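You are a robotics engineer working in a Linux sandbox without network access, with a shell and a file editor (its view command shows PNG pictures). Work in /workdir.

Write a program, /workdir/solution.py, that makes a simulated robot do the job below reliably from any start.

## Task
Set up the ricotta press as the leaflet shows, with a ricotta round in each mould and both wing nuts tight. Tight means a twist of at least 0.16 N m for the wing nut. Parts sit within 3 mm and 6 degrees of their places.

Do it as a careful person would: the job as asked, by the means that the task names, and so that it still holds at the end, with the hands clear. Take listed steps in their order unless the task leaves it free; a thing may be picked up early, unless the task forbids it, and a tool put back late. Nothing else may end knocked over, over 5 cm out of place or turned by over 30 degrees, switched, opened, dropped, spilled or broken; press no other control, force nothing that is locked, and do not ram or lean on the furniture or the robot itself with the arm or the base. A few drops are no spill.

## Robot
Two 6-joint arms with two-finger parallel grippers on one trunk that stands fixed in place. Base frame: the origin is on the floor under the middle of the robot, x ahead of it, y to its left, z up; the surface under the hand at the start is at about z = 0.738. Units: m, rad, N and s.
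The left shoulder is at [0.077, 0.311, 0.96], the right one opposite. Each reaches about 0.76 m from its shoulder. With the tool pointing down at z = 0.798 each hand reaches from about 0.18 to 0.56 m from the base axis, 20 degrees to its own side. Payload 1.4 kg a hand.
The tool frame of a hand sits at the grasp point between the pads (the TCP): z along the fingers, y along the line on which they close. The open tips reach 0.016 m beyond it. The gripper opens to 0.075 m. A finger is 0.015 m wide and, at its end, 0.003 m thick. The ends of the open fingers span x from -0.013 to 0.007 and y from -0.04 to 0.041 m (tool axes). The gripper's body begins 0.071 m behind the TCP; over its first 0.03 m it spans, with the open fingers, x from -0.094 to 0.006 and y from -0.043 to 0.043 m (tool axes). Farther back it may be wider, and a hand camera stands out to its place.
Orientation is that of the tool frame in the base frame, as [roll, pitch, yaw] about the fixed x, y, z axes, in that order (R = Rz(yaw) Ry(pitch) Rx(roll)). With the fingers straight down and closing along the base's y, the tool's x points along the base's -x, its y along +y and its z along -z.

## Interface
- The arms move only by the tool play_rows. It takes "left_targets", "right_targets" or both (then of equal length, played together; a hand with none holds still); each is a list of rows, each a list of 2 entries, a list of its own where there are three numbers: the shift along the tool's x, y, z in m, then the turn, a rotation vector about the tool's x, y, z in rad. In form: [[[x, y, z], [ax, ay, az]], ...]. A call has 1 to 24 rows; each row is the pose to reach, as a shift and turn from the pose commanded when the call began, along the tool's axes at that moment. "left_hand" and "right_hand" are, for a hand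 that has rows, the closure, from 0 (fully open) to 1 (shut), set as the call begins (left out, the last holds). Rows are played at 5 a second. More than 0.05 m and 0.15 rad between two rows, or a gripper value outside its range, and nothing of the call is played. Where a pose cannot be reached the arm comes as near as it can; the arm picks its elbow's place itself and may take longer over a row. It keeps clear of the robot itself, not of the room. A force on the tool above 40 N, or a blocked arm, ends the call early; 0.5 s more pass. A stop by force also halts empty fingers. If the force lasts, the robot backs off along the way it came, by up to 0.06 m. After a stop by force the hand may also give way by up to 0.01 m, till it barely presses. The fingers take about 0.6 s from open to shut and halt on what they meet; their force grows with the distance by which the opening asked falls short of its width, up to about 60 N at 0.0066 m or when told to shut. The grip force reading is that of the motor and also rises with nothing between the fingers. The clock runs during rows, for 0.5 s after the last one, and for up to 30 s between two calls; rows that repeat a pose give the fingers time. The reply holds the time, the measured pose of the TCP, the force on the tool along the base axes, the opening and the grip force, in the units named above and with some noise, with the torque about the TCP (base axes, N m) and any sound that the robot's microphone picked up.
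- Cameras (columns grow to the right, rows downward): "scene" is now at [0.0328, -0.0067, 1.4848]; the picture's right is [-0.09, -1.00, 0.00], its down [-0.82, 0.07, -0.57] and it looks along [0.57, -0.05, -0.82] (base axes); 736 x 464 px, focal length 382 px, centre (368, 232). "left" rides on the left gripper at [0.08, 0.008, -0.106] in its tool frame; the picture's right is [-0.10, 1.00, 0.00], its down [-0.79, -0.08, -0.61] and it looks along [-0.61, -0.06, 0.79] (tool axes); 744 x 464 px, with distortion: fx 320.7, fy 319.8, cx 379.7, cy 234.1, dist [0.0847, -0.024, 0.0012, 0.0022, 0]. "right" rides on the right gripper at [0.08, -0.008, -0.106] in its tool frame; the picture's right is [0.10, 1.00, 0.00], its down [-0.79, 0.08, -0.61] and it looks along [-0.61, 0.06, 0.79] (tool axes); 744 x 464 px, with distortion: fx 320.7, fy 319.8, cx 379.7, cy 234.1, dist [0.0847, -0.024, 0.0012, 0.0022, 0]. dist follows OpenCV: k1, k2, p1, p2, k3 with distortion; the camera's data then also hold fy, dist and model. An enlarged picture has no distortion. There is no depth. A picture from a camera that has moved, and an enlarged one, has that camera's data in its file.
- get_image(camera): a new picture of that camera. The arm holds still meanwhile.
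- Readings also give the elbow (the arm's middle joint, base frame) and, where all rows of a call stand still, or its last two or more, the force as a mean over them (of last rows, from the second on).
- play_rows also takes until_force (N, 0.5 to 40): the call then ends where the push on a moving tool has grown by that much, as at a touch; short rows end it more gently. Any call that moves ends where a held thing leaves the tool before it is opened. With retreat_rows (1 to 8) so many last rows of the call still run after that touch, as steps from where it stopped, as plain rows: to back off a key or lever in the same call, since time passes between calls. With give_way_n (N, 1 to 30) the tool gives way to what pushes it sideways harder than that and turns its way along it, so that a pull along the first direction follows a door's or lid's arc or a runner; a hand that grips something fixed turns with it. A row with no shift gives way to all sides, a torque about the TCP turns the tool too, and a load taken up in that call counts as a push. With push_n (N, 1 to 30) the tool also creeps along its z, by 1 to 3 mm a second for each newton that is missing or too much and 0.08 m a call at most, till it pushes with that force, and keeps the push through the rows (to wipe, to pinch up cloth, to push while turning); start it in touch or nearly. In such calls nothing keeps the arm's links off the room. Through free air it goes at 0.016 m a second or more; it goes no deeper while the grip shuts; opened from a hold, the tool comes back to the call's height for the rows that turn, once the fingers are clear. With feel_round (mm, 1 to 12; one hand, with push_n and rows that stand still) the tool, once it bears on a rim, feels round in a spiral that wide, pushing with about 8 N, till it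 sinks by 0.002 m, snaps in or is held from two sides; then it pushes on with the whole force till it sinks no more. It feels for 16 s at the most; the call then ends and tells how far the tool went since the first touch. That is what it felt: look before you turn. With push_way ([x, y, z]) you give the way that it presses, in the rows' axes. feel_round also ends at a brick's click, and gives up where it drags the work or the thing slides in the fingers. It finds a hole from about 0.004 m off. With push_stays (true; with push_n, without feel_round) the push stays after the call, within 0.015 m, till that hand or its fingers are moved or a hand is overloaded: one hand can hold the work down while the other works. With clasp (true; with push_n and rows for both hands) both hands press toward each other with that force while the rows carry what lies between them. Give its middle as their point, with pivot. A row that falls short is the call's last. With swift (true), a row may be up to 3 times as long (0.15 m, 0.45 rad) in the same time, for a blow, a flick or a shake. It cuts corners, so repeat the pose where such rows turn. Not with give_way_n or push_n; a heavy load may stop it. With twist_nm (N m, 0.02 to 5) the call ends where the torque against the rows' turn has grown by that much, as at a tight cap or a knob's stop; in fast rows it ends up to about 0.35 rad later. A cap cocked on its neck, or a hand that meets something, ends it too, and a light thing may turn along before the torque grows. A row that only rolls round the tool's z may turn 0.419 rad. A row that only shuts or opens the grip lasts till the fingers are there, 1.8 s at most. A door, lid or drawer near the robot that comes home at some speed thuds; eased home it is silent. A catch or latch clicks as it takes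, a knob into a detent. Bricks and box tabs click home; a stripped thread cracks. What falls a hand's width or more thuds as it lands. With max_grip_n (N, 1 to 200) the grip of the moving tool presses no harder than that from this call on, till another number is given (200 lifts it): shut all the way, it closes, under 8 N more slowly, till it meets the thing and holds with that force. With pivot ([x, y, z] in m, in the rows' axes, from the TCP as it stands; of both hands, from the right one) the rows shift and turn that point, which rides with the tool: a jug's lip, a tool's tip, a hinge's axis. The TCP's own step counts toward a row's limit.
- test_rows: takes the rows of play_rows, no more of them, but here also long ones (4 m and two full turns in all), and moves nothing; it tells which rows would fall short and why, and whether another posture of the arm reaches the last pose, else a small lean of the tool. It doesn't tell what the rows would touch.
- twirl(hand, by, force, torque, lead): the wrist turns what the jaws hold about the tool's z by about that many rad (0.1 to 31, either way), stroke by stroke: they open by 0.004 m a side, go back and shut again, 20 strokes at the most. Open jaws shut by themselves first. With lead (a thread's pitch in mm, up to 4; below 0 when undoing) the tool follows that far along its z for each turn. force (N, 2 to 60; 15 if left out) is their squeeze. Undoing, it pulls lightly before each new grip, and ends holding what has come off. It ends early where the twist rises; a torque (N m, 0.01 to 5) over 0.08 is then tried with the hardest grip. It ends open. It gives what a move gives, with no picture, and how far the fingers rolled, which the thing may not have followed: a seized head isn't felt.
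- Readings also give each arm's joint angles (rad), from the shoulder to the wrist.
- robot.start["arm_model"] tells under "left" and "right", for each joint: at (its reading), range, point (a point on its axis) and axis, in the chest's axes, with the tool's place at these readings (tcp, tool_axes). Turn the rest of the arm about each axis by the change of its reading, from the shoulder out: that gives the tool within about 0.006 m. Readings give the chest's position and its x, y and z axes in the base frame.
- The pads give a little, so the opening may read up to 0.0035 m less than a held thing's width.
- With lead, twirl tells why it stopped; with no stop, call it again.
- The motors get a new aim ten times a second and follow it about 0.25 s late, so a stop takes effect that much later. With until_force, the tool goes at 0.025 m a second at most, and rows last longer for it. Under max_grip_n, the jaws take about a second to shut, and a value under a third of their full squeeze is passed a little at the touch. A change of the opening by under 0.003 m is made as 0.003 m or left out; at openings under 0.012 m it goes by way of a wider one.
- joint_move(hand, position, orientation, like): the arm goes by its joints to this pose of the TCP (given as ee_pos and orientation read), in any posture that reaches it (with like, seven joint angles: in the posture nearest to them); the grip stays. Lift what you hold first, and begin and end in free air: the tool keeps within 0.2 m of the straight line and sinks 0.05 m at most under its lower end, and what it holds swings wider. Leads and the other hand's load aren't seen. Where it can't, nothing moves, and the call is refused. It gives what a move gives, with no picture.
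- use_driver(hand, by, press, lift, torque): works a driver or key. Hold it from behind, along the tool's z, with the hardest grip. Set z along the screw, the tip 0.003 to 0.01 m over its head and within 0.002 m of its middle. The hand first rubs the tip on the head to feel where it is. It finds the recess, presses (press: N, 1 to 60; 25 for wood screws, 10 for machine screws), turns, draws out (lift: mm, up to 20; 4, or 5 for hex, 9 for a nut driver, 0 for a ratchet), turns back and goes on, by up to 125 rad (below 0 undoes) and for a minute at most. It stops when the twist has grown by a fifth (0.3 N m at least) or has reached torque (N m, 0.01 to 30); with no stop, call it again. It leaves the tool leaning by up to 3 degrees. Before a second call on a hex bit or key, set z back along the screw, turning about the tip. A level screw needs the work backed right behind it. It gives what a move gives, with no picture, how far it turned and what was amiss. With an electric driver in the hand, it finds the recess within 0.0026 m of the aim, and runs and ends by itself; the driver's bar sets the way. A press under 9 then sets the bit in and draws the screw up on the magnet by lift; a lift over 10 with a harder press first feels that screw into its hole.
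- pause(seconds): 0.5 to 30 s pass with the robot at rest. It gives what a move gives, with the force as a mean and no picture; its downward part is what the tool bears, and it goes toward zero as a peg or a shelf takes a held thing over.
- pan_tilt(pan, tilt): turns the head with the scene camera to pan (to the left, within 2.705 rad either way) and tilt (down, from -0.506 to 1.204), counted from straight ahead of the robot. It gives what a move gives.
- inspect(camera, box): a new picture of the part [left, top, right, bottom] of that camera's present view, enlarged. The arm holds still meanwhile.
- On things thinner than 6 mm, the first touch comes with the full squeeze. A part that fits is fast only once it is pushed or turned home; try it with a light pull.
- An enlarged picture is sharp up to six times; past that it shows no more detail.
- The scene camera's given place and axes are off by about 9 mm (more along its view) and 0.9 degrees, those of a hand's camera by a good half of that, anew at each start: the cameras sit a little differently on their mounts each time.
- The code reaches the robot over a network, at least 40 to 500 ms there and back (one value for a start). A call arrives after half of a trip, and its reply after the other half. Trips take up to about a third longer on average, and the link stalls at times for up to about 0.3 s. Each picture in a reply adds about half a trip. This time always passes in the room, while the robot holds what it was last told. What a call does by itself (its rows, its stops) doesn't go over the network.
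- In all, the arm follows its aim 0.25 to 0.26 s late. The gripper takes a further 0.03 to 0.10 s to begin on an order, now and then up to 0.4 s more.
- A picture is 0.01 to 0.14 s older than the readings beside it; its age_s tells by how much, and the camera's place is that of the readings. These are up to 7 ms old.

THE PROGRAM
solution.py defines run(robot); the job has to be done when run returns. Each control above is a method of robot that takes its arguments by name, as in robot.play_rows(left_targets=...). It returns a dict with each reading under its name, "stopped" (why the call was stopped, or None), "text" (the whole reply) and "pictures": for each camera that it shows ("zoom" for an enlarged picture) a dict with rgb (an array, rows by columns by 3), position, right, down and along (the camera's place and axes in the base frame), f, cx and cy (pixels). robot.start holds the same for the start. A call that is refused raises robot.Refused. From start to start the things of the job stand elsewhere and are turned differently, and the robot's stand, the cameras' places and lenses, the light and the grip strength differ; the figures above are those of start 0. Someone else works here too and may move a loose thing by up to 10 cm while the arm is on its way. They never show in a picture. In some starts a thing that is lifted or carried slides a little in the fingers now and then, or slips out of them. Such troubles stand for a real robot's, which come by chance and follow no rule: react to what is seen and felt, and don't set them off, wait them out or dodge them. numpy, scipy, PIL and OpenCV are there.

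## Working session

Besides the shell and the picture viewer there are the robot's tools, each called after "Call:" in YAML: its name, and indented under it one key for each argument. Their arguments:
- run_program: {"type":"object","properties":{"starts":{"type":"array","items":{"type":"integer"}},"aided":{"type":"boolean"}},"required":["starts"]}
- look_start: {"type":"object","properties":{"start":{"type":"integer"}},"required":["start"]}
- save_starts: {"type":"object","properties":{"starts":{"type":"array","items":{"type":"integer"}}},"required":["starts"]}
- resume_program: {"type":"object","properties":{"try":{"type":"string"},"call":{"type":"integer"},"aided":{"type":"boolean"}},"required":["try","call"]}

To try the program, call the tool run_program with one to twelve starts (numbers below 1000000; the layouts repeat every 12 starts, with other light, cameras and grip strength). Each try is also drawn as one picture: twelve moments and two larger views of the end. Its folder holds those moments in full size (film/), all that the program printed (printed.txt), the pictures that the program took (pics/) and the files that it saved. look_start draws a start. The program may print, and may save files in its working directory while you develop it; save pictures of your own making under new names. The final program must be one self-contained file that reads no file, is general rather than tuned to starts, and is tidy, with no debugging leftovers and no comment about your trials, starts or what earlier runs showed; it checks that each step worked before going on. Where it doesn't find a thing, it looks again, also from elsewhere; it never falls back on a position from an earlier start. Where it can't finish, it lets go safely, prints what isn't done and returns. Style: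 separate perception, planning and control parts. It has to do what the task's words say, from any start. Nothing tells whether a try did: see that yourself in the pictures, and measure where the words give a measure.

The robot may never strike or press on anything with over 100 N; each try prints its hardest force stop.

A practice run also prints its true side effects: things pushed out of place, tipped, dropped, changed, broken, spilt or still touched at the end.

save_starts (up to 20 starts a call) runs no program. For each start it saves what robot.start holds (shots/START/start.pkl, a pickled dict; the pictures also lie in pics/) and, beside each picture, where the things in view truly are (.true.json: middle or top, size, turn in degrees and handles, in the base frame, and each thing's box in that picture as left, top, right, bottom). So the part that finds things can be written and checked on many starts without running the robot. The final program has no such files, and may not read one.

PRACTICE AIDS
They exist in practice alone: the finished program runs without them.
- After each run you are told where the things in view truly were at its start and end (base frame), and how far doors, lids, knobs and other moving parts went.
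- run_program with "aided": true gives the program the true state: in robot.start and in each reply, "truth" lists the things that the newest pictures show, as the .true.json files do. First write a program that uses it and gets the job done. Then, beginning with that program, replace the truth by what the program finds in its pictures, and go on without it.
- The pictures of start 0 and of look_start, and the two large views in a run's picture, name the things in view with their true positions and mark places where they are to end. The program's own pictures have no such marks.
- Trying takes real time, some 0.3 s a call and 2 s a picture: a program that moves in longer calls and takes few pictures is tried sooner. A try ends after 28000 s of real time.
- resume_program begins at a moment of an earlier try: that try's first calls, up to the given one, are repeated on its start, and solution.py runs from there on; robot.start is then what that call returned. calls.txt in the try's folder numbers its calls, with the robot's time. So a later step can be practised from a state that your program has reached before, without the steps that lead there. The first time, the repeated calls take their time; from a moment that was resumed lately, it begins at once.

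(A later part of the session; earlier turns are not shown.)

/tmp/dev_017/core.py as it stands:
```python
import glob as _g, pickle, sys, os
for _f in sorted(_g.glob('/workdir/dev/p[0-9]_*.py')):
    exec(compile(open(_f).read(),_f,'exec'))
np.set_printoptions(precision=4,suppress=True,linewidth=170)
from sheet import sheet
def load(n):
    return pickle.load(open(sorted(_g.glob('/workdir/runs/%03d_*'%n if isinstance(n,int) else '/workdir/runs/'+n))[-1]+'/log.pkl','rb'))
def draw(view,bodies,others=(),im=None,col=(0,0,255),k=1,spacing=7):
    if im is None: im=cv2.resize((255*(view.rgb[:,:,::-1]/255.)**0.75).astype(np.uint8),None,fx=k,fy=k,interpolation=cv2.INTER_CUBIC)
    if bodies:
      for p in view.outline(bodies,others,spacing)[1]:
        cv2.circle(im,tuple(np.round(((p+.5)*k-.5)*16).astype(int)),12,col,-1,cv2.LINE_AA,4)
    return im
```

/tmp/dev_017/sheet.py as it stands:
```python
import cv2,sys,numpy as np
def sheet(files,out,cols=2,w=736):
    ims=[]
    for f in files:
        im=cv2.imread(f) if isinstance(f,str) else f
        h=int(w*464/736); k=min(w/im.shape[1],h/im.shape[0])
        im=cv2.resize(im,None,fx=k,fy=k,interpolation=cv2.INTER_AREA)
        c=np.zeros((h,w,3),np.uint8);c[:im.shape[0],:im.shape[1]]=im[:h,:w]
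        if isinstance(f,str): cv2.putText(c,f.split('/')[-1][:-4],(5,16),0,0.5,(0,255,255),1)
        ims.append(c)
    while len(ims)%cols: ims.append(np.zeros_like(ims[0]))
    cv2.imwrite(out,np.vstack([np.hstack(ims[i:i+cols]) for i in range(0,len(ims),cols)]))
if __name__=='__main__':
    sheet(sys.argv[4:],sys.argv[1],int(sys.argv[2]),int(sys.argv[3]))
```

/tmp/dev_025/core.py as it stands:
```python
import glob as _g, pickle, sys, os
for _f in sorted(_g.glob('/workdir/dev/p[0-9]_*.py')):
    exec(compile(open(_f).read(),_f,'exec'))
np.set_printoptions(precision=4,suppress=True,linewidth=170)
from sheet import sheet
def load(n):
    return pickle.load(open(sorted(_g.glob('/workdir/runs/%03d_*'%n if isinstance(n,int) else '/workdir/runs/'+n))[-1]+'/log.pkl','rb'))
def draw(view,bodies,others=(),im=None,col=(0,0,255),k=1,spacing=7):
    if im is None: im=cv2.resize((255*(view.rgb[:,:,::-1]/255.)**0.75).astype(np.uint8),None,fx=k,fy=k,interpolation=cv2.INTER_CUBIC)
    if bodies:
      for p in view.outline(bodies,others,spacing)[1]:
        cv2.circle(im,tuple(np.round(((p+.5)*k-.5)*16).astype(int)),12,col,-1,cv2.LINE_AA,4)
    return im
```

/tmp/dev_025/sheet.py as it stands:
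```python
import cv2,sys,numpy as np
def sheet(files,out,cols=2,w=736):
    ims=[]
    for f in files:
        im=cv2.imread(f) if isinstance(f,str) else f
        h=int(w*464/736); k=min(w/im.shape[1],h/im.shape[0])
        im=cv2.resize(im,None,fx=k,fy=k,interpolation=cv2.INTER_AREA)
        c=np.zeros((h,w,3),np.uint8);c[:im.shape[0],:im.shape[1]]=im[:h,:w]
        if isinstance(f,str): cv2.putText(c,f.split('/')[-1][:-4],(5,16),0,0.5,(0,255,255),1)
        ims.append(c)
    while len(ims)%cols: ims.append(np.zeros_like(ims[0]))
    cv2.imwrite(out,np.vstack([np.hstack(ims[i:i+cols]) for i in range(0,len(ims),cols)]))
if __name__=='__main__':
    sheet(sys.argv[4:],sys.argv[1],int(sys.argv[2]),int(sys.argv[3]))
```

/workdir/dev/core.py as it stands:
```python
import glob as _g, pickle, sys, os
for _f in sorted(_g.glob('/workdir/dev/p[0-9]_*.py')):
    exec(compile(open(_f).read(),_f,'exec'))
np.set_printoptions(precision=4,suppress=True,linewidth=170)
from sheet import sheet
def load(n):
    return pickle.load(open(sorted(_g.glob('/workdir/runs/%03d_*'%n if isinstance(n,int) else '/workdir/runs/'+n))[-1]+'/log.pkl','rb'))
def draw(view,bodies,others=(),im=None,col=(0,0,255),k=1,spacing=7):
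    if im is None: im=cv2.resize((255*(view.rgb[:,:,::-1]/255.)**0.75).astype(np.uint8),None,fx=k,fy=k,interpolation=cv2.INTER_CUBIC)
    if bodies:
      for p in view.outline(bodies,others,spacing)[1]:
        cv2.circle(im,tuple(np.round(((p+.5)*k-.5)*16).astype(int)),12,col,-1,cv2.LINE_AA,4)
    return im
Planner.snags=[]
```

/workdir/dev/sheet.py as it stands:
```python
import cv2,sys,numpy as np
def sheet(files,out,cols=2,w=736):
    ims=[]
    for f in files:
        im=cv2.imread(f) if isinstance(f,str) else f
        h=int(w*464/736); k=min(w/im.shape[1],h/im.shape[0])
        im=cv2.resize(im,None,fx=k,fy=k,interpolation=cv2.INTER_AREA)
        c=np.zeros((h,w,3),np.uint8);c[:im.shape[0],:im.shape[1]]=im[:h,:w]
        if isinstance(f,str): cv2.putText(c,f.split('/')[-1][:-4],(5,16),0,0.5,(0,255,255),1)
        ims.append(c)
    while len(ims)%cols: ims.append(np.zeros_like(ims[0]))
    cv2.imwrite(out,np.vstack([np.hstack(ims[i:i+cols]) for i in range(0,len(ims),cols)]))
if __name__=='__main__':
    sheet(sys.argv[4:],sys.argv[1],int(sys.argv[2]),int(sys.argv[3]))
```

Call:
run_program:
  starts: [168,173,176,179,196,197,198,199]
  aided: true

```text
start 168: the program ran to its end; ended at 1137 s after 681 calls; force stops 0; side effects: none; picture: runs/031_start168/film.png
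truly, at the start (base frame, m): press base middle [0.494, -0.077, 0.819], turned 61.0 degrees; cheese mould middle [0.64, 0.278, 0.77], turned -85.0 degrees; ricotta round middle [0.544, 0.269, 0.762], turned -85.0 degrees; wooden follower middle [0.448, 0.26, 0.765], turned -85.0 degrees; rod spacer middle [0.513, -0.392, 0.751], turned -99.0 degrees; cheese mould middle [0.648, 0.193, 0.77], turned -85.0 degrees; ricotta round middle [0.552, 0.184, 0.762], turned -85.0 degrees; wooden follower middle [0.455, 0.175, 0.765], turned -85.0 degrees; rod spacer middle [0.576, -0.402, 0.751], turned -99.0 degrees; pressing bar middle [0.489, -0.322, 0.75], turned -9.0 degrees; wing nut middle [0.445, -0.381, 0.752], turned -99.0 degrees; wing nut middle [0.381, -0.372, 0.752], turned -99.0 degrees; press bar tray middle [0.483, -0.357, 0.744], turned -99.0 degrees
truly, at the end (base frame, m): press base middle [0.399, -0.041, 0.819], turned 90.0 degrees; cheese mould middle [0.394, -0.004, 0.79], turned -158.0 degrees; wooden follower middle [0.395, -0.078, 0.829], turned -159.0 degrees; rod spacer middle [0.514, -0.389, 0.751], turned -101.0 degrees; cheese mould middle [0.394, -0.078, 0.79], turned -136.0 degrees; ricotta round middle [0.395, -0.005, 0.786], turned -135.0 degrees; wooden follower middle [0.395, -0.003, 0.829], turned -116.0 degrees; rod spacer middle [0.394, -0.397, 0.751], turned 79.0 degrees; pressing bar middle [0.393, -0.041, 0.86], turned 90.0 degrees; wing nut middle [0.447, -0.376, 0.752], turned -101.0 degrees; wing nut middle [0.381, -0.362, 0.752], turned -108.0 degrees; press bar tray middle [0.487, -0.351, 0.744], turned -101.0 degrees
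Trouble: injected drop of the mould.
Trouble: the follower is not where it was.
Trouble: the bar is not where it was.
Trouble: injected drop of the spacer.
Trouble: the fingers did not close on the spacer.
Trouble: the fingers did not close on the spacer.
Trouble: the fingers did not close on the spacer.
Trouble: a spacer lies where it cannot be gripped.
Trouble: the fingers did not close on the spacer.
Trouble: a spacer lies where it cannot be gripped.
Trouble: a spacer lies where it cannot be gripped.
Trouble: a spacer lies where it cannot be gripped.
Trouble: a spacer lies where it cannot be gripped.
Trouble: a spacer lies where it cannot be gripped.
Not done: 2 x spacer not in place, 2 x nut not in place, 2 x nut not tight.

start 173: the program ran to its end; ended at 1460 s after 810 calls; force stops 0; side effects: none; picture: runs/031_start173/film.png
truly, at the start (base frame, m): press base middle [0.471, 0.001, 0.816], turned 20.0 degrees; cheese mould middle [0.628, 0.295, 0.765], turned -90.0 degrees; ricotta round middle [0.536, 0.295, 0.757], turned -90.0 degrees; wooden follower middle [0.445, 0.294, 0.76], turned -90.0 degrees; rod spacer middle [0.502, -0.299, 0.746], turned -90.0 degrees; cheese mould middle [0.628, 0.196, 0.765], turned -90.0 degrees; ricotta round middle [0.536, 0.196, 0.757], turned -90.0 degrees; wooden follower middle [0.445, 0.196, 0.76], turned -90.0 degrees; rod spacer middle [0.567, -0.298, 0.746], turned -90.0 degrees; pressing bar middle [0.466, -0.237, 0.744], turned 0.0 degrees; wing nut middle [0.432, -0.299, 0.747], turned -90.0 degrees; wing nut middle [0.367, -0.299, 0.747], turned -90.0 degrees; press bar tray middle [0.467, -0.27, 0.738], turned -90.0 degrees; curd tray middle [0.536, 0.245, 0.738], turned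 -90.0 degrees
truly, at the end (base frame, m): press base middle [0.402, 0.009, 0.816], turned 89.0 degrees; cheese mould middle [0.396, 0.047, 0.786], turned 177.0 degrees; wooden follower middle [0.396, 0.047, 0.827], turned -131.0 degrees; rod spacer middle [0.394, -0.087, 0.876], turned -43.0 degrees; cheese mould middle [0.395, -0.03, 0.786], turned -146.0 degrees; ricotta round middle [0.396, -0.031, 0.782], turned -126.0 degrees; wooden follower middle [0.395, -0.029, 0.827], turned -142.0 degrees; rod spacer middle [0.397, 0.105, 0.876], turned -51.0 degrees; pressing bar middle [0.396, 0.009, 0.859], turned 89.0 degrees; wing nut middle [0.394, -0.087, 0.904], turned -137.0 degrees; wing nut middle [0.396, 0.105, 0.904], turned 50.0 degrees; press bar tray middle [0.467, -0.27, 0.738], turned -90.0 degrees
Trouble: there is no free way for the left arm.
Trouble: injected drop of the round.
Trouble: injected drop of the nut.
Trouble: a nut lies where it cannot be gripped.
Trouble: a nut lies where it cannot be gripped.
Trouble: the press is not where it was.
Not done: 2 x nut not tight.

start 176: the program ran to its end; ended at 1784 s after 1005 calls; force stops 0; side effects: none; picture: runs/031_start176/film.png
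truly, at the start (base frame, m): press base middle [0.488, -0.076, 0.839], turned 92.0 degrees; cheese mould middle [0.612, 0.244, 0.782], turned -95.0 degrees; ricotta round middle [0.521, 0.251, 0.774], turned -95.0 degrees; wooden follower middle [0.429, 0.259, 0.777], turned -95.0 degrees; rod spacer middle [0.484, -0.383, 0.762], turned -86.0 degrees; cheese mould middle [0.605, 0.147, 0.782], turned -95.0 degrees; ricotta round middle [0.513, 0.154, 0.774], turned -95.0 degrees; wooden follower middle [0.421, 0.161, 0.777], turned -95.0 degrees; rod spacer middle [0.549, -0.378, 0.762], turned -86.0 degrees; pressing bar middle [0.445, -0.324, 0.76], turned 4.0 degrees; wing nut middle [0.414, -0.388, 0.763], turned -86.0 degrees; wing nut middle [0.349, -0.392, 0.763], turned -86.0 degrees; press bar tray middle [0.447, -0.357, 0.753], turned -86.0 degrees; curd tray middle [0.517, 0.203, 0.753], turned -95.0 degrees
truly, at the end (base frame, m): press base middle [0.381, -0.053, 0.839], turned 86.0 degrees; cheese mould middle [0.377, -0.011, 0.806], turned -163.0 degrees; wooden follower middle [0.376, -0.011, 0.851], turned -141.0 degrees; rod spacer middle [0.382, 0.053, 0.904], turned 126.0 degrees; cheese mould middle [0.37, -0.094, 0.806], turned -154.0 degrees; ricotta round middle [0.371, -0.093, 0.801], turned -153.0 degrees; wooden follower middle [0.371, -0.094, 0.851], turned -154.0 degrees; rod spacer middle [0.365, -0.157, 0.904], turned -53.0 degrees; pressing bar middle [0.374, -0.051, 0.885], turned 86.0 degrees; wing nut middle [0.365, -0.157, 0.935], turned 24.0 degrees; wing nut middle [0.381, 0.053, 0.935], turned 45.0 degrees; press bar tray middle [0.458, -0.356, 0.753], turned -87.0 degrees
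Trouble: injected drop of the mould.
Trouble: injected drop of the spacer.
Trouble: the fingers did not close on the spacer.
Trouble: the fingers did not close on the spacer.
Trouble: the fingers did not close on the spacer.
Not done: 2 x nut not tight.

start 179: the program ran to its end; ended at 1511 s after 860 calls; force stops 0; side effects: none; picture: runs/031_start179/film.png
truly, at the start (base frame, m): press base middle [0.566, -0.177, 0.833], turned -102.0 degrees; cheese mould middle [0.608, 0.149, 0.775], turned -107.0 degrees; ricotta round middle [0.516, 0.177, 0.766], turned -107.0 degrees; wooden follower middle [0.424, 0.205, 0.769], turned -107.0 degrees; rod spacer middle [0.485, -0.447, 0.753], turned -94.0 degrees; cheese mould middle [0.583, 0.065, 0.775], turned -107.0 degrees; ricotta round middle [0.491, 0.093, 0.766], turned -107.0 degrees; wooden follower middle [0.399, 0.12, 0.769], turned -107.0 degrees; rod spacer middle [0.545, -0.452, 0.753], turned -94.0 degrees; pressing bar middle [0.458, -0.38, 0.751], turned -4.0 degrees; wing nut middle [0.42, -0.442, 0.754], turned -94.0 degrees; wing nut middle [0.36, -0.438, 0.754], turned -94.0 degrees; press bar tray middle [0.455, -0.415, 0.744], turned -94.0 degrees; curd tray middle [0.503, 0.135, 0.744], turned -107.0 degrees
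truly, at the end (base frame, m): press base middle [0.35, -0.098, 0.833], turned -90.0 degrees; cheese mould middle [0.358, -0.14, 0.799], turned -174.0 degrees; ricotta round middle [0.358, -0.14, 0.795], turned -162.0 degrees; wooden follower middle [0.359, -0.055, 0.845], turned -142.0 degrees; rod spacer middle [0.357, -0.205, 0.9], turned -60.0 degrees; cheese mould middle [0.359, -0.054, 0.799], turned -21.0 degrees; ricotta round middle [0.36, -0.055, 0.795], turned -128.0 degrees; wooden follower middle [0.358, -0.139, 0.845], turned -94.0 degrees; rod spacer middle [0.358, 0.011, 0.9], turned -109.0 degrees; pressing bar middle [0.358, -0.097, 0.881], turned 90.0 degrees; wing nut middle [0.358, -0.205, 0.931], turned 17.0 degrees; wing nut middle [0.358, 0.01, 0.931], turned 44.0 degrees; press bar tray middle [0.459, -0.416, 0.744], turned -94.0 degrees
Trouble: the right arm stopped in row 4 (right hand): the held thing left the tool; the commanded pose is now the measured one.
Trouble: injected drop of the bar.
Trouble: injected drop of the spacer.
Trouble: injected drop of the nut.
Not done: 2 x nut not tight.

start 196: the program ran to its end; ended at 1395 s after 766 calls; force stops 0; side effects: none; picture: runs/031_start196/film.png
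truly, at the start (base frame, m): press base middle [0.509, 0.125, 0.836], turned -51.0 degrees; cheese mould middle [0.58, 0.46, 0.783], turned -99.0 degrees; ricotta round middle [0.49, 0.475, 0.774], turned -99.0 degrees; wooden follower middle [0.4, 0.489, 0.777], turned -99.0 degrees; rod spacer middle [0.579, -0.171, 0.762], turned -84.0 degrees; cheese mould middle [0.564, 0.367, 0.783], turned -99.0 degrees; ricotta round middle [0.475, 0.382, 0.774], turned -99.0 degrees; wooden follower middle [0.385, 0.397, 0.777], turned -99.0 degrees; rod spacer middle [0.647, -0.164, 0.762], turned -84.0 degrees; pressing bar middle [0.536, -0.107, 0.76], turned 6.0 degrees; wing nut middle [0.505, -0.178, 0.763], turned -84.0 degrees; wing nut middle [0.437, -0.185, 0.763], turned -84.0 degrees; curd tray middle [0.482, 0.428, 0.754], turned -99.0 degrees; press bar tray middle [0.539, -0.143, 0.754], turned -84.0 degrees
truly, at the end (base frame, m): press base middle [0.389, 0.07, 0.836], turned -82.0 degrees; cheese mould middle [0.401, 0.031, 0.805], turned 127.0 degrees; ricotta round middle [0.392, 0.112, 0.801], turned -139.0 degrees; wooden follower middle [0.4, 0.031, 0.848], turned -97.0 degrees; rod spacer middle [0.382, 0.17, 0.899], turned 7.0 degrees; cheese mould middle [0.39, 0.111, 0.805], turned -156.0 degrees; ricotta round middle [0.401, 0.031, 0.801], turned -77.0 degrees; wooden follower middle [0.39, 0.11, 0.848], turned -143.0 degrees; rod spacer middle [0.411, -0.029, 0.899], turned -62.0 degrees; pressing bar middle [0.397, 0.07, 0.881], turned 98.0 degrees; wing nut middle [0.41, -0.029, 0.928], turned -157.0 degrees; wing nut middle [0.383, 0.171, 0.928], turned -121.0 degrees; curd tray middle [0.482, 0.428, 0.754], turned -99.0 degrees
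Trouble: injected drop of the mould.
Trouble: the round is not where it was.
Trouble: injected drop of the spacer.
Not done: 2 x nut not tight.

start 197: the program ran to its end; ended at 1424 s after 769 calls; force stops 0; side effects: none; picture: runs/031_start197/film.png
truly, at the start (base frame, m): press base middle [0.471, 0.001, 0.816], turned 20.0 degrees; cheese mould middle [0.628, 0.295, 0.765], turned -90.0 degrees; ricotta round middle [0.536, 0.295, 0.757], turned -90.0 degrees; wooden follower middle [0.445, 0.294, 0.76], turned -90.0 degrees; rod spacer middle [0.502, -0.299, 0.746], turned -90.0 degrees; cheese mould middle [0.628, 0.196, 0.765], turned -90.0 degrees; ricotta round middle [0.536, 0.196, 0.757], turned -90.0 degrees; wooden follower middle [0.445, 0.196, 0.76], turned -90.0 degrees; rod spacer middle [0.567, -0.298, 0.746], turned -90.0 degrees; pressing bar middle [0.466, -0.237, 0.744], turned 0.0 degrees; wing nut middle [0.432, -0.299, 0.747], turned -90.0 degrees; wing nut middle [0.367, -0.299, 0.747], turned -90.0 degrees; press bar tray middle [0.467, -0.27, 0.738], turned -90.0 degrees
truly, at the end (base frame, m): press base middle [0.404, -0.008, 0.816], turned 85.0 degrees; cheese mould middle [0.401, 0.03, 0.786], turned -56.0 degrees; wooden follower middle [0.401, 0.031, 0.827], turned -132.0 degrees; rod spacer middle [0.389, -0.103, 0.876], turned -57.0 degrees; cheese mould middle [0.395, -0.047, 0.786], turned -158.0 degrees; ricotta round middle [0.403, 0.031, 0.782], turned -130.0 degrees; wooden follower middle [0.395, -0.046, 0.827], turned -147.0 degrees; rod spacer middle [0.406, 0.088, 0.876], turned -38.0 degrees; pressing bar middle [0.398, -0.007, 0.859], turned 85.0 degrees; wing nut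 middle [0.406, 0.088, 0.904], turned -124.0 degrees; wing nut middle [0.389, -0.103, 0.904], turned 33.0 degrees; press bar tray middle [0.465, -0.27, 0.738], turned -90.0 degrees
Trouble: injected drop of the round.
Trouble: injected drop of the nut.
Not done: 2 x nut not tight.

start 198: the program ran to its end; ended at 1693 s after 985 calls; force stops 0; side effects: none; picture: runs/031_start198/film.png
truly, at the start (base frame, m): press base middle [0.493, -0.075, 0.827], turned -102.0 degrees; cheese mould middle [0.623, 0.221, 0.771], turned -94.0 degrees; ricotta round middle [0.528, 0.228, 0.763], turned -94.0 degrees; wooden follower middle [0.433, 0.234, 0.766], turned -94.0 degrees; rod spacer middle [0.505, -0.389, 0.75], turned -92.0 degrees; cheese mould middle [0.616, 0.129, 0.771], turned -94.0 degrees; ricotta round middle [0.521, 0.135, 0.763], turned -94.0 degrees; wooden follower middle [0.426, 0.142, 0.766], turned -94.0 degrees; rod spacer middle [0.569, -0.391, 0.75], turned -92.0 degrees; pressing bar middle [0.473, -0.326, 0.748], turned -2.0 degrees; wing nut middle [0.436, -0.386, 0.751], turned -92.0 degrees; wing nut middle [0.372, -0.384, 0.751], turned -92.0 degrees; press bar tray middle [0.472, -0.359, 0.742], turned -92.0 degrees; curd tray middle [0.525, 0.182, 0.742], turned -94.0 degrees
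truly, at the end (base frame, m): press base middle [0.376, -0.063, 0.827], turned -94.0 degrees; cheese mould middle [0.387, -0.021, 0.794], turned -51.0 degrees; wooden follower middle [0.38, -0.105, 0.839], turned -150.0 degrees; rod spacer middle [0.376, -0.167, 0.893], turned 22.0 degrees; cheese mould middle [0.38, -0.105, 0.794], turned -156.0 degrees; ricotta round middle [0.379, -0.103, 0.79], turned -153.0 degrees; wooden follower middle [0.387, -0.022, 0.839], turned -93.0 degrees; rod spacer middle [0.391, 0.042, 0.893], turned -33.0 degrees; pressing bar middle [0.383, -0.062, 0.874], turned 86.0 degrees; wing nut middle [0.375, -0.168, 0.925], turned 21.0 degrees; wing nut middle [0.391, 0.042, 0.925], turned 45.0 degrees; press bar tray middle [0.476, -0.359, 0.742], turned -92.0 degrees
Trouble: injected drop of the follower.
Trouble: injected drop of the spacer.
Trouble: the hand meets something on the way to the spacer's seat.
Trouble: the fingers did not close on the spacer.
Not done: 2 x nut not tight.

start 199: the program ran to its end; ended at 1469 s after 783 calls; force stops 0; side effects: none; picture: runs/031_start199/film.png
truly, at the start (base frame, m): press base middle [0.447, -0.099, 0.825], turned 166.0 degrees; cheese mould middle [0.572, 0.218, 0.768], turned -92.0 degrees; ricotta round middle [0.477, 0.221, 0.76], turned -92.0 degrees; wooden follower middle [0.383, 0.225, 0.763], turned -92.0 degrees; rod spacer middle [0.456, -0.381, 0.747], turned -90.0 degrees; cheese mould middle [0.569, 0.13, 0.768], turned -92.0 degrees; ricotta round middle [0.474, 0.134, 0.76], turned -92.0 degrees; wooden follower middle [0.38, 0.137, 0.763], turned -92.0 degrees; rod spacer middle [0.523, -0.381, 0.747], turned -90.0 degrees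; pressing bar middle [0.42, -0.313, 0.745], turned 0.0 degrees; wing nut middle [0.384, -0.381, 0.748], turned -90.0 degrees; wing nut middle [0.317, -0.382, 0.748], turned -90.0 degrees; curd tray middle [0.476, 0.177, 0.738], turned -92.0 degrees; press bar tray middle [0.42, -0.35, 0.739], turned -90.0 degrees
truly, at the end (base frame, m): press base middle [0.328, -0.074, 0.825], turned -95.0 degrees; cheese mould middle [0.339, -0.033, 0.792], turned -157.0 degrees; ricotta round middle [0.331, -0.115, 0.787], turned 163.0 degrees; wooden follower middle [0.338, -0.032, 0.837], turned -128.0 degrees; rod spacer middle [0.44, -0.374, 0.751], turned -109.0 degrees; cheese mould middle [0.331, -0.117, 0.792], turned 163.0 degrees; ricotta round middle [0.339, -0.035, 0.787], turned -131.0 degrees; wooden follower middle [0.332, -0.117, 0.837], turned -77.0 degrees; rod spacer middle [0.525, -0.375, 0.747], turned -90.0 degrees; pressing bar middle [0.336, -0.074, 0.872], turned 85.0 degrees; wing nut middle [0.384, -0.381, 0.748], turned -90.0 degrees; wing nut middle [0.317, -0.382, 0.748], turned -90.0 degrees; curd tray middle [0.476, 0.177, 0.738], turned -92.0 degrees; press bar tray middle [0.42, -0.35, 0.739], turned -90.0 degrees
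Trouble: injected drop of the bar.
Trouble: injected drop of the spacer.
Trouble: the spacer is not where it was.
Trouble: the fingers did not close on the spacer.
Trouble: the fingers did not close on the spacer.
Trouble: the fingers did not close on the spacer.
Trouble: the press is not where it was.
Trouble: the fingers did not close on the spacer.
Trouble: play_rows was refused: row 9 steps farther than a row can; nothing moved.
Trouble: play_rows was refused: row 9 steps farther than a row can; nothing moved.
Trouble: play_rows was refused: row 9 steps farther than a row can; nothing moved.
Trouble: play_rows was refused: row 9 steps farther than a row can; nothing moved.
Trouble: play_rows was refused: row 9 steps farther than a row can; nothing moved.
Trouble: play_rows was refused: row 9 steps farther than a row can; nothing moved.
Trouble while standing down: play_rows was refused: row 9 steps farther than a row can; nothing moved.
Trouble while standing down: play_rows was refused: row 9 steps farther than a row can; nothing moved.
Not done: 2 x spacer not in place, 2 x nut not in place, 2 x nut not tight.
```

```bash
cd /workdir; grep -n "INJECT\|TROUBLE" runs/031_start168/dbg.txt runs/031_start199/dbg.txt runs/031_start173/dbg.txt runs/031_start176/dbg.txt runs/031_start198/dbg.txt| cut -c10-170 | sed 's/dbg.txt:[0-9]*://'; /tmp/L 031_start168 530 620 150 | grep -v "truth\|>> work\|settle"
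```

```text
start168/ 125 INJECT mould
start168/ 126 TROUBLE injected drop of the mould ['work', 'install', 'fetch', 'drop']
start168/ 318 TROUBLE the follower is not where it was ['work', 'install', 'fetch', 'take', 'sight']
start168/ 433 TROUBLE the bar is not where it was ['work', 'install', 'fetch', 'take', 'sight']
start168/ 509 INJECT spacer
start168/ 510 TROUBLE injected drop of the spacer ['work', 'install', 'fetch', 'drop']
start168/ 536 TROUBLE the fingers did not close on the spacer ['work', 'install', 'fetch', 'take']
start168/ 563 TROUBLE the fingers did not close on the spacer ['work', 'install', 'fetch', 'take']
start168/ 587 TROUBLE the fingers did not close on the spacer ['work', 'install', 'fetch', 'take']
start168/ 600 TROUBLE a spacer lies where it cannot be gripped ['work', 'install', 'fetch', 'choose']
start168/ 621 TROUBLE the fingers did not close on the spacer ['work', 'install', 'fetch', 'take']
start168/ 634 TROUBLE a spacer lies where it cannot be gripped ['work', 'install', 'fetch', 'choose']
start168/ 645 TROUBLE a spacer lies where it cannot be gripped ['work', 'install', 'fetch', 'choose']
start168/ 656 TROUBLE a spacer lies where it cannot be gripped ['work', 'install', 'fetch', 'choose']
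start168/ 667 TROUBLE a spacer lies where it cannot be gripped ['work', 'install', 'fetch', 'choose']
start168/ 678 TROUBLE a spacer lies where it cannot be gripped ['work', 'install', 'fetch', 'choose']
start199/ 523 INJECT bar
start199/ 524 TROUBLE injected drop of the bar ['work', 'install', 'fetch', 'drop']
start199/ 604 INJECT spacer
start199/ 605 TROUBLE injected drop of the spacer ['work', 'install', 'fetch', 'drop']
start199/ 624 TROUBLE the spacer is not where it was ['work', 'install', 'fetch', 'take', 'sight']
start199/ 660 TROUBLE the fingers did not close on the spacer ['work', 'install', 'fetch', 'take']
start199/ 692 TROUBLE the fingers did not close on the spacer ['work', 'install', 'fetch', 'take']
start199/ 715 TROUBLE the fingers did not close on the spacer ['work', 'install', 'fetch', 'take']
start199/ 742 TROUBLE the press is not where it was ['work', 'install', 'hunt', 'review', 'approach_press', 'sight_press']
start199/ 765 TROUBLE the fingers did not close on the spacer ['work', 'install', 'fetch', 'take']
start199/ 767 TROUBLE play_rows was refused: row 9 steps farther than a row can; nothing moved ['get_ready', 'break_off', 'park', 'follow', 'go', 'pl
start199/ 768 TROUBLE play_rows was refused: row 9 steps farther than a row can; nothing moved ['get_ready', 'break_off', 'park', 'follow', 'go', 'pl
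start199/ 769 TROUBLE play_rows was refused: row 9 steps farther than a row can; nothing moved ['get_ready', 'break_off', 'park', 'follow', 'go', 'pl
start199/ 770 TROUBLE play_rows was refused: row 9 steps farther than a row can; nothing moved ['get_ready', 'break_off', 'park', 'follow', 'go', 'pl
start199/ 771 TROUBLE play_rows was refused: row 9 steps farther than a row can; nothing moved ['get_ready', 'break_off', 'park', 'follow', 'go', 'pl
start199/ 772 TROUBLE play_rows was refused: row 9 steps farther than a row can; nothing moved ['get_ready', 'break_off', 'park', 'follow', 'go', 'pl
start173/ 135 TROUBLE there is no free way for the left arm ['work', 'install', 'put', 'approach_press', 'way_to']
start173/ 307 INJECT round
start173/ 308 TROUBLE injected drop of the round ['work', 'install', 'fetch', 'drop']
start173/ 662 INJECT nut
start173/ 663 TROUBLE injected drop of the nut ['work', 'install', 'fetch', 'drop']
start173/ 676 TROUBLE a nut lies where it cannot be gripped ['work', 'install', 'fetch', 'choose']
start173/ 685 TROUBLE a nut lies where it cannot be gripped ['work', 'install', 'fetch', 'choose']
start173/ 710 TROUBLE the press is not where it was ['work', 'install', 'put', 'approach_press', 'sight_press']
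start176/ 194 INJECT mould
start176/ 195 TROUBLE injected drop of the mould ['work', 'install', 'fetch', 'drop']
start176/ 531 INJECT spacer
start176/ 532 TROUBLE injected drop of the spacer ['work', 'install', 'fetch', 'drop']
start176/ 585 TROUBLE the fingers did not close on the spacer ['work', 'install', 'fetch', 'take']
start176/ 635 TROUBLE the fingers did not close on the spacer ['work', 'install', 'fetch', 'take']
start176/ 685 TROUBLE the fingers did not close on the spacer ['work', 'install', 'fetch', 'take']
start198/ 396 INJECT follower
start198/ 397 TROUBLE injected drop of the follower ['work', 'install', 'fetch', 'drop']
start198/ 612 INJECT spacer
start198/ 613 TROUBLE injected drop of the spacer ['work', 'install', 'fetch', 'drop']
start198/ 730 TROUBLE the hand meets something on the way to the spacer's seat ['work', 'install', 'put', 'lower_into']
start198/ 778 TROUBLE the fingers did not close on the spacer ['work', 'install', 'fetch', 'take']
 532 fit locate spacer 4 sc 0.57 n 335 cost 0.4 [-0.2 -0.6 0.2] [-0.8 0.2 -0.1]
 532 fit pinpoint spacer 1 sc 0.65 n 99 cost 0.0 [-0.6 -0.1 0.5] [ 0. 0.1 -0.2]
 534 close_in [0.1 0. 0.4] strain [ 2. -0.3 0.1]
 536 TROUBLE the fingers did not close on the spacer ['work', 'install', 'fetch', 'take']
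 541 fit follow_press press 10 sc 0.64 n 1188 cost 7.3 [-2.6 0.1 5.6] [ 0.6 1.2 -0. ]
 541 press [408. -20. 703.] 90 scale 0.929 [('press', [0.399, -0.041, 0.819], 90.0, 0)]
 549 parts ['s', 's90', 'n', 'n'] 2 236
 549 >> install spacer
 549 choose right [ 420. -386. 716.] lean 90 end 1 [-9. 20.]
 549 >> take
 553 fit locate spacer 4 sc 0.58 n 346 cost 0.1 [-0. 3.5 -1. ] [ 0.4 -0.2 0.4]
 553 fit pinpoint spacer 1 sc 0.65 n 83 cost 0.2 [ 1.2 -0.1 -1.7] [0.2 1. 0.3]
 558 fit locate spacer 4 sc 0.61 n 340 cost 0.1 [ 0.3 -0.2 0.9] [-0.2 0.2 0.1]
 558 fit pinpoint spacer 1 sc 0.68 n 97 cost 0.0 [-0.2 -0. 0.3] [-0. -0.3 -0.1]
 561 close_in [-1. 0.7 0.2] strain [-1.5 -0.6 -2.7]
 563 TROUBLE the fingers did not close on the spacer ['work', 'install', 'fetch', 'take']
 568 fit follow_press press 10 sc 0.63 n 1188 cost 7.5 [-2.6 0.2 5.5] [0.6 1.2 0. ]
 568 press [408. -20. 703.] 90 scale 0.929 [('press', [0.399, -0.041, 0.819], 90.0, 0)]
 576 parts ['s', 's89', 'n', 'n'] 2 235
 576 >> install spacer
 576 choose right [ 420. -384. 716.] lean 90 end 1 [-10. 5.]
 576 >> take
 580 fit locate spacer 4 sc 0.57 n 312 cost 1.2 [3.6 7.4 6.1] [ 1.8 -1.2 1.2]
 580 fit pinpoint spacer 1 sc 0.60 n 73 cost 0.4 [ 1.3 -0. -2.2] [-0.1 -0.4 -1.1]
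 582 fit locate spacer 4 sc 0.56 n 364 cost 0.5 [ 0.7 -1.7 0.2] [-0.8 -0.2 -0.3]
 582 fit pinpoint spacer 1 sc 0.62 n 102 cost 0.1 [ 0.8 0.5 -1.1] [0.1 0.6 1.4]
 585 close_in [ 0.1 -0.4 0.7] strain [-1. -0.3 -0.6]
 587 TROUBLE the fingers did not close on the spacer ['work', 'install', 'fetch', 'take']
 592 fit follow_press press 10 sc 0.63 n 1189 cost 7.5 [-2.8 0.1 5.5] [ 0.6 1.2 -0. ]
 592 press [408. -20. 703.] 90 scale 0.929 [('press', [0.399, -0.041, 0.819], 90.0, 0)]
 600 parts ['s', 's89', 'n', 'n'] 2 232
 600 >> install spacer
 600 TROUBLE a spacer lies where it cannot be gripped ['work', 'install', 'fetch', 'choose']
 603 fit follow_press press 10 sc 0.64 n 1188 cost 7.3 [-2.6 0.1 5.5] [ 0.6 1.2 -0. ]
 603 press [408. -20. 703.] 90 scale 0.929 [('press', [0.399, -0.041, 0.819], 90.0, 0)]
 611 parts ['s', 's89', 'n', 'n'] 2 231
 611 >> install spacer
 611 choose right [ 421. -380. 716.] lean 89 end 1 [-11. -16.]
 611 >> take
 615 fit locate spacer 4 sc 0.51 n 264 cost 1.6 [-2.3 9. 2. ] [2.7 0.4 0.9]
 615 fit pinpoint spacer 1 sc 0.48 n 64 cost 3.9 [-2.1 -2.4 8.3] [-1.4 -7.5 -3.1]
 617 fit locate spacer 4 sc 0.47 n 332 cost 2.3 [ 0.3 -2.7 0.4] [ 1.1 -1.1 -0.5]
 617 fit pinpoint spacer 1 sc 0.53 n 99 cost 2.1 [ 1.8 1.2 -5.7] [1.3 6.7 2.3]
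 619 close_in [ 0.4 0. -0. ] strain [-2.3 1.1 -4.4]
```

```bash
cd /workdir && cat > /tmp/op.py <<'E'
import sys; sys.path.insert(0,'/workdir/dev')
from core import *
for run,ns in (('031_start168',[536,563,587,621]),('031_start199',[660,692,715,765]),('031_start176',[585,635,685]),('031_start198',[778])):
    L=load(run)
    for n in ns:
        t=next(x[2]['truth'] for x in L[n::-1] if x[2].get('truth') and x[0]=='inspect')
        print(run,n,[round(L[i][2]['right_opening']*1e3,1) for i in range(n-3,n+1) if 'right_opening' in L[i][2]],[(e['centre'],e['size'],e['yaw'],e['tilt']) for e in t if e['name']=='rod spacer'])
E
python3 /tmp/op.py; ls runs/031_start199/fit | awk '$1>"0640"' | tr '\n' ' '; python3 dev/sheet.py /tmp/a.png 3 560 runs/031_start168/fit/0532.jpg runs/031_start168/fit/0558.jpg  runs/031_start168/fit/0617.jpg $(ls runs/031_start199/fit/06[5-9]*.jpg | head -6)
```

```text
031_start168 536 [37.1, 37.1, 21.5, 21.5] [([0.513, -0.392, 0.751], [0.018, 0.018, 0.018], -99.0, 0), ([0.393, -0.404, 0.751], [0.018, 0.018, 0.018], 80.0, 90)]
031_start168 563 [35.5, 35.5, 21.5, 21.5] [([0.514, -0.391, 0.751], [0.018, 0.018, 0.018], -100.0, 0), ([0.394, -0.401, 0.751], [0.018, 0.018, 0.018], 80.0, 90)]
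031_start168 587 [38.2, 38.2, 21.5, 21.5] [([0.514, -0.39, 0.751], [0.018, 0.018, 0.018], -100.0, 0), ([0.394, -0.4, 0.751], [0.018, 0.018, 0.018], 79.0, 90)]
031_start168 621 [36.3, 36.3, 15.2, 15.2] [([0.515, -0.388, 0.751], [0.018, 0.018, 0.018], -101.0, 0), ([0.394, -0.396, 0.751], [0.018, 0.018, 0.018], 79.0, 90)]
031_start199 660 [25.0, 25.0, 25.0, 25.0] [([0.44, -0.374, 0.751], [0.021, 0.021, 0.021], -109.0, 135), ([0.525, -0.375, 0.747], [0.021, 0.021, 0.021], -90.0, 0)]
031_start199 692 [25.0, 25.0, 25.0, 25.0] [([0.44, -0.374, 0.751], [0.021, 0.021, 0.021], -109.0, 135), ([0.525, -0.375, 0.747], [0.021, 0.021, 0.021], -90.0, 0)]
031_start199 715 [25.0, 25.0, 25.0, 25.0] [([0.44, -0.374, 0.751], [0.021, 0.021, 0.021], -109.0, 135), ([0.525, -0.375, 0.747], [0.021, 0.021, 0.021], -90.0, 0)]
031_start199 765 [39.0, 39.0, 39.0, 39.0] [([0.44, -0.374, 0.751], [0.021, 0.021, 0.021], -109.0, 135), ([0.525, -0.375, 0.747], [0.021, 0.021, 0.021], -90.0, 0)]
031_start176 585 [39.0, 39.0, 17.9, 17.8] [([0.577, -0.315, 0.761], [0.021, 0.021, 0.021], 173.0, 90), ([0.549, -0.378, 0.762], [0.021, 0.021, 0.021], -86.0, 0)]
031_start176 635 [38.8, 38.8, 18.0, 18.0] [([0.579, -0.317, 0.761], [0.021, 0.021, 0.021], 170.0, 90), ([0.549, -0.378, 0.762], [0.021, 0.021, 0.021], -86.0, 0)]
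031_start176 685 [39.0, 39.0, 17.8, 17.8] [([0.583, -0.317, 0.762], [0.021, 0.021, 0.021], 172.0, 90), ([0.552, -0.378, 0.762], [0.021, 0.021, 0.021], -86.0, 0)]
031_start198 778 [39.6, 39.6, 0.0, 0.0] [([0.27, -0.486, 0.746], [0.021, 0.021, 0.021], -20.0, 0), ([0.571, -0.391, 0.75], [0.021, 0.021, 0.021], -92.0, 0)]
0641.jpg 0650.jpg 0665.jpg 0677.jpg 0682.jpg 0697.jpg 0709.jpg 0711.jpg 0720.jpg 0736.jpg 0737.jpg 0742.jpg 0746.jpg 0758.jpg 0760.jpg 
```

View /tmp/a.png

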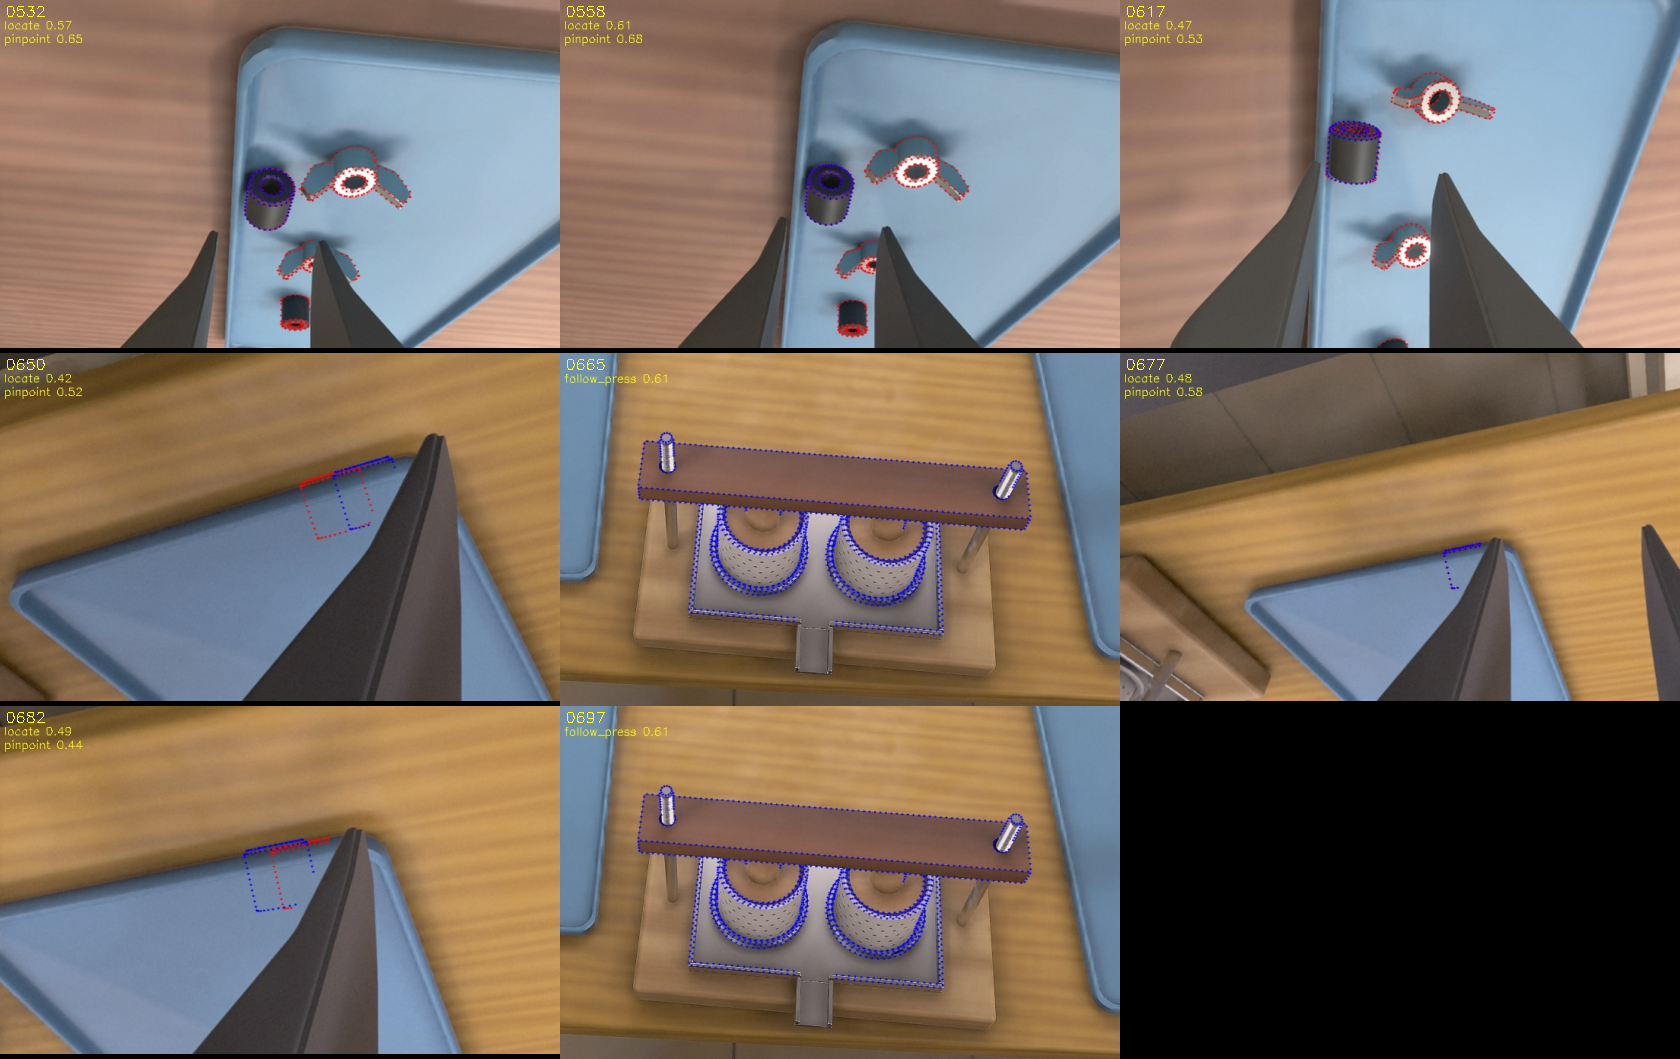

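```bash
cd /workdir && /tmp/S 031_start199 604 645 220; echo; /tmp/S 031_start173 660 760 200; echo;  /tmp/L 031_start173 120 137 150; ls runs/031_start173/*.pkl runs/031_start199/*.pkl | sed 's/.*\///' | tr '\n' ' '
```

```text
 604 INJECT spacer
 605 TROUBLE injected drop of the spacer ['work', 'install', 'fetch', 'drop']
 620 parts ['s', 's103', 'n', 'n'] 2 232
 620 choose left [259. 220. 730.] lean 103 end 1 [1. 9.]
 624 TROUBLE the spacer is not where it was ['work', 'install', 'fetch', 'take', 'sight']
 636 parts ['s', 's103', 'n', 'n'] 2 229
 636 choose left [259. 220. 730.] lean 103 end 1 [1. -11.]

 662 INJECT nut
 663 SOUND ['heard: thud']
 663 TROUBLE injected drop of the nut ['work', 'install', 'fetch', 'drop']
 676 parts ['n', 'n21'] 2 271
 676 TROUBLE a nut lies where it cannot be gripped ['work', 'install', 'fetch', 'choose']
 685 parts ['n', 'n21'] 2 269
 685 TROUBLE a nut lies where it cannot be gripped ['work', 'install', 'fetch', 'choose']
 694 parts ['n', 'n24'] 2 272
 694 choose right [423. -191. 752.] lean 24 end 1 [76. 25.]
 704 close_in [0.1 -0.5 0.5] strain [-3.4 -0.6 -5.2]
 706 took nut width 17.2 expected 17.3 true [(17.0)] grasp [7.5 0. 17.8 163.9 0. -73.6]
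 708 >> put 1
 710 TROUBLE the press is not where it was ['work', 'install', 'put', 'approach_press', 'sight_press']
 722 parts ['n'] 2 274
 722 >> put -1
 742 sink foot-mouth [-0.1 -0.3 -0.1] z/s 174.5 strain [-1.7 -1.1 -10.3] F [-2.7 -1.8 3.8]
 748 sink foot-mouth [-2.1 -1.2 -6.2] z/s 168.1 strain [0.3 -0.2 -10. ] F [-3.1 -1.9 5.5]
 752 caught True [array([-1. , 1.5, 0.1]), array([0.7, -1.4, 0.2]), array([-0.5, 0.3, 0. ])]
 752 >> release -1
 757 judge nut seated [-100. -0.1 168. ] 0 true [([-100.0, 7.0, 168.0], 0)]
 757 choose right [368. -300. 753.] lean 0 end 1 [-89. 28.]

 121 settle [ 0.4 -0.3 -0.7] [0. 0.2 0.1]
 122 fit locate mould 4 sc 0.54 n 528 cost 1.3 [-2.2 2.7 1.2] [0.6 0.8 1.8]
 122 fit pinpoint mould 1 sc 0.63 n 361 cost 0.0 [ 1.2 -0.3 -0.3] [-0.2 -1.3 0. ]
 122 fit pinpoint mould 1 sc 0.61 n 361 cost 16.5 [ 0.9 -0.3 -0.3] [-0.1 -0.9 -0. ]
 123 settle [ 0.1 0.7 -2.8] [ 0.2 0.2 -0.1]
 124 fit locate mould 4 sc 0.52 n 595 cost 0.3 [-1.5 -0.4 -0.1] [ 0. 0.5 -0.3]
 124 fit pinpoint mould 1 sc 0.52 n 366 cost 0.0 [ 0.5 0. -0. ] [ 0.1 -0.7 -0. ]
 124 fit pinpoint mould 1 sc 0.51 n 366 cost 0.7 [ 0.3 -0. -0.2] [ 0.1 -0.1 0. ]
 127 close_in [-2.5 -0. -1.4] strain [-3. -1.2 -2.9]
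 129 took mould width 55.7 expected 56.3 true [np.float64(56.0)] grasp [ 29.8 0. 33.3 -17.2 -130.9 7.7]
 131 fit weigh_up_grasp mould 1 sc 0.49 n 452 cost 0.6 [0.6 0.1 0.2] [ 0.8 0.9 -0. ]
 131 >> put 1
 131 >> approach_press
 135 TROUBLE there is no free way for the left arm ['work', 'install', 'put', 'approach_press', 'way_to']
ck_117_ready.pkl ck_135_trouble.pkl ck_156_ready.pkl ck_255_mould.pkl ck_293_mould.pkl ck_308_trouble.pkl ck_328_ready.pkl ck_375_round.pkl ck_426_round.pkl ck_466_follower.pkl ck_505_follower.pkl ck_557_bar.pkl ck_601_spacer.pkl ck_647_spacer.pkl ck_663_trouble.pkl ck_676_ready.pkl ck_676_trouble.pkl ck_685_ready.pkl ck_685_trouble.pkl ck_694_ready.pkl ck_710_trouble.pkl ck_722_ready.pkl ck_757_nut.pkl ck_805_nut.pkl fits.pkl log.pkl ck_247_ready.pkl ck_287_mould.pkl ck_332_mould.pkl ck_384_round.pkl ck_427_round.pkl ck_468_follower.pkl ck_508_follower.pkl ck_524_trouble.pkl ck_540_ready.pkl ck_590_bar.pkl ck_605_trouble.pkl ck_620_ready.pkl ck_624_trouble.pkl ck_636_ready.pkl ck_660_trouble.pkl ck_673_ready.pkl ck_692_trouble.pkl ck_705_ready.pkl ck_715_trouble.pkl ck_732_ready.pkl ck_742_trouble.pkl ck_754_ready.pkl ck_765_trouble.pkl ck_767_trouble.pkl ck_768_trouble.pkl ck_769_trouble.pkl ck_770_trouble.pkl ck_771_trouble.pkl ck_772_trouble.pkl fits.pkl log.pkl 
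```

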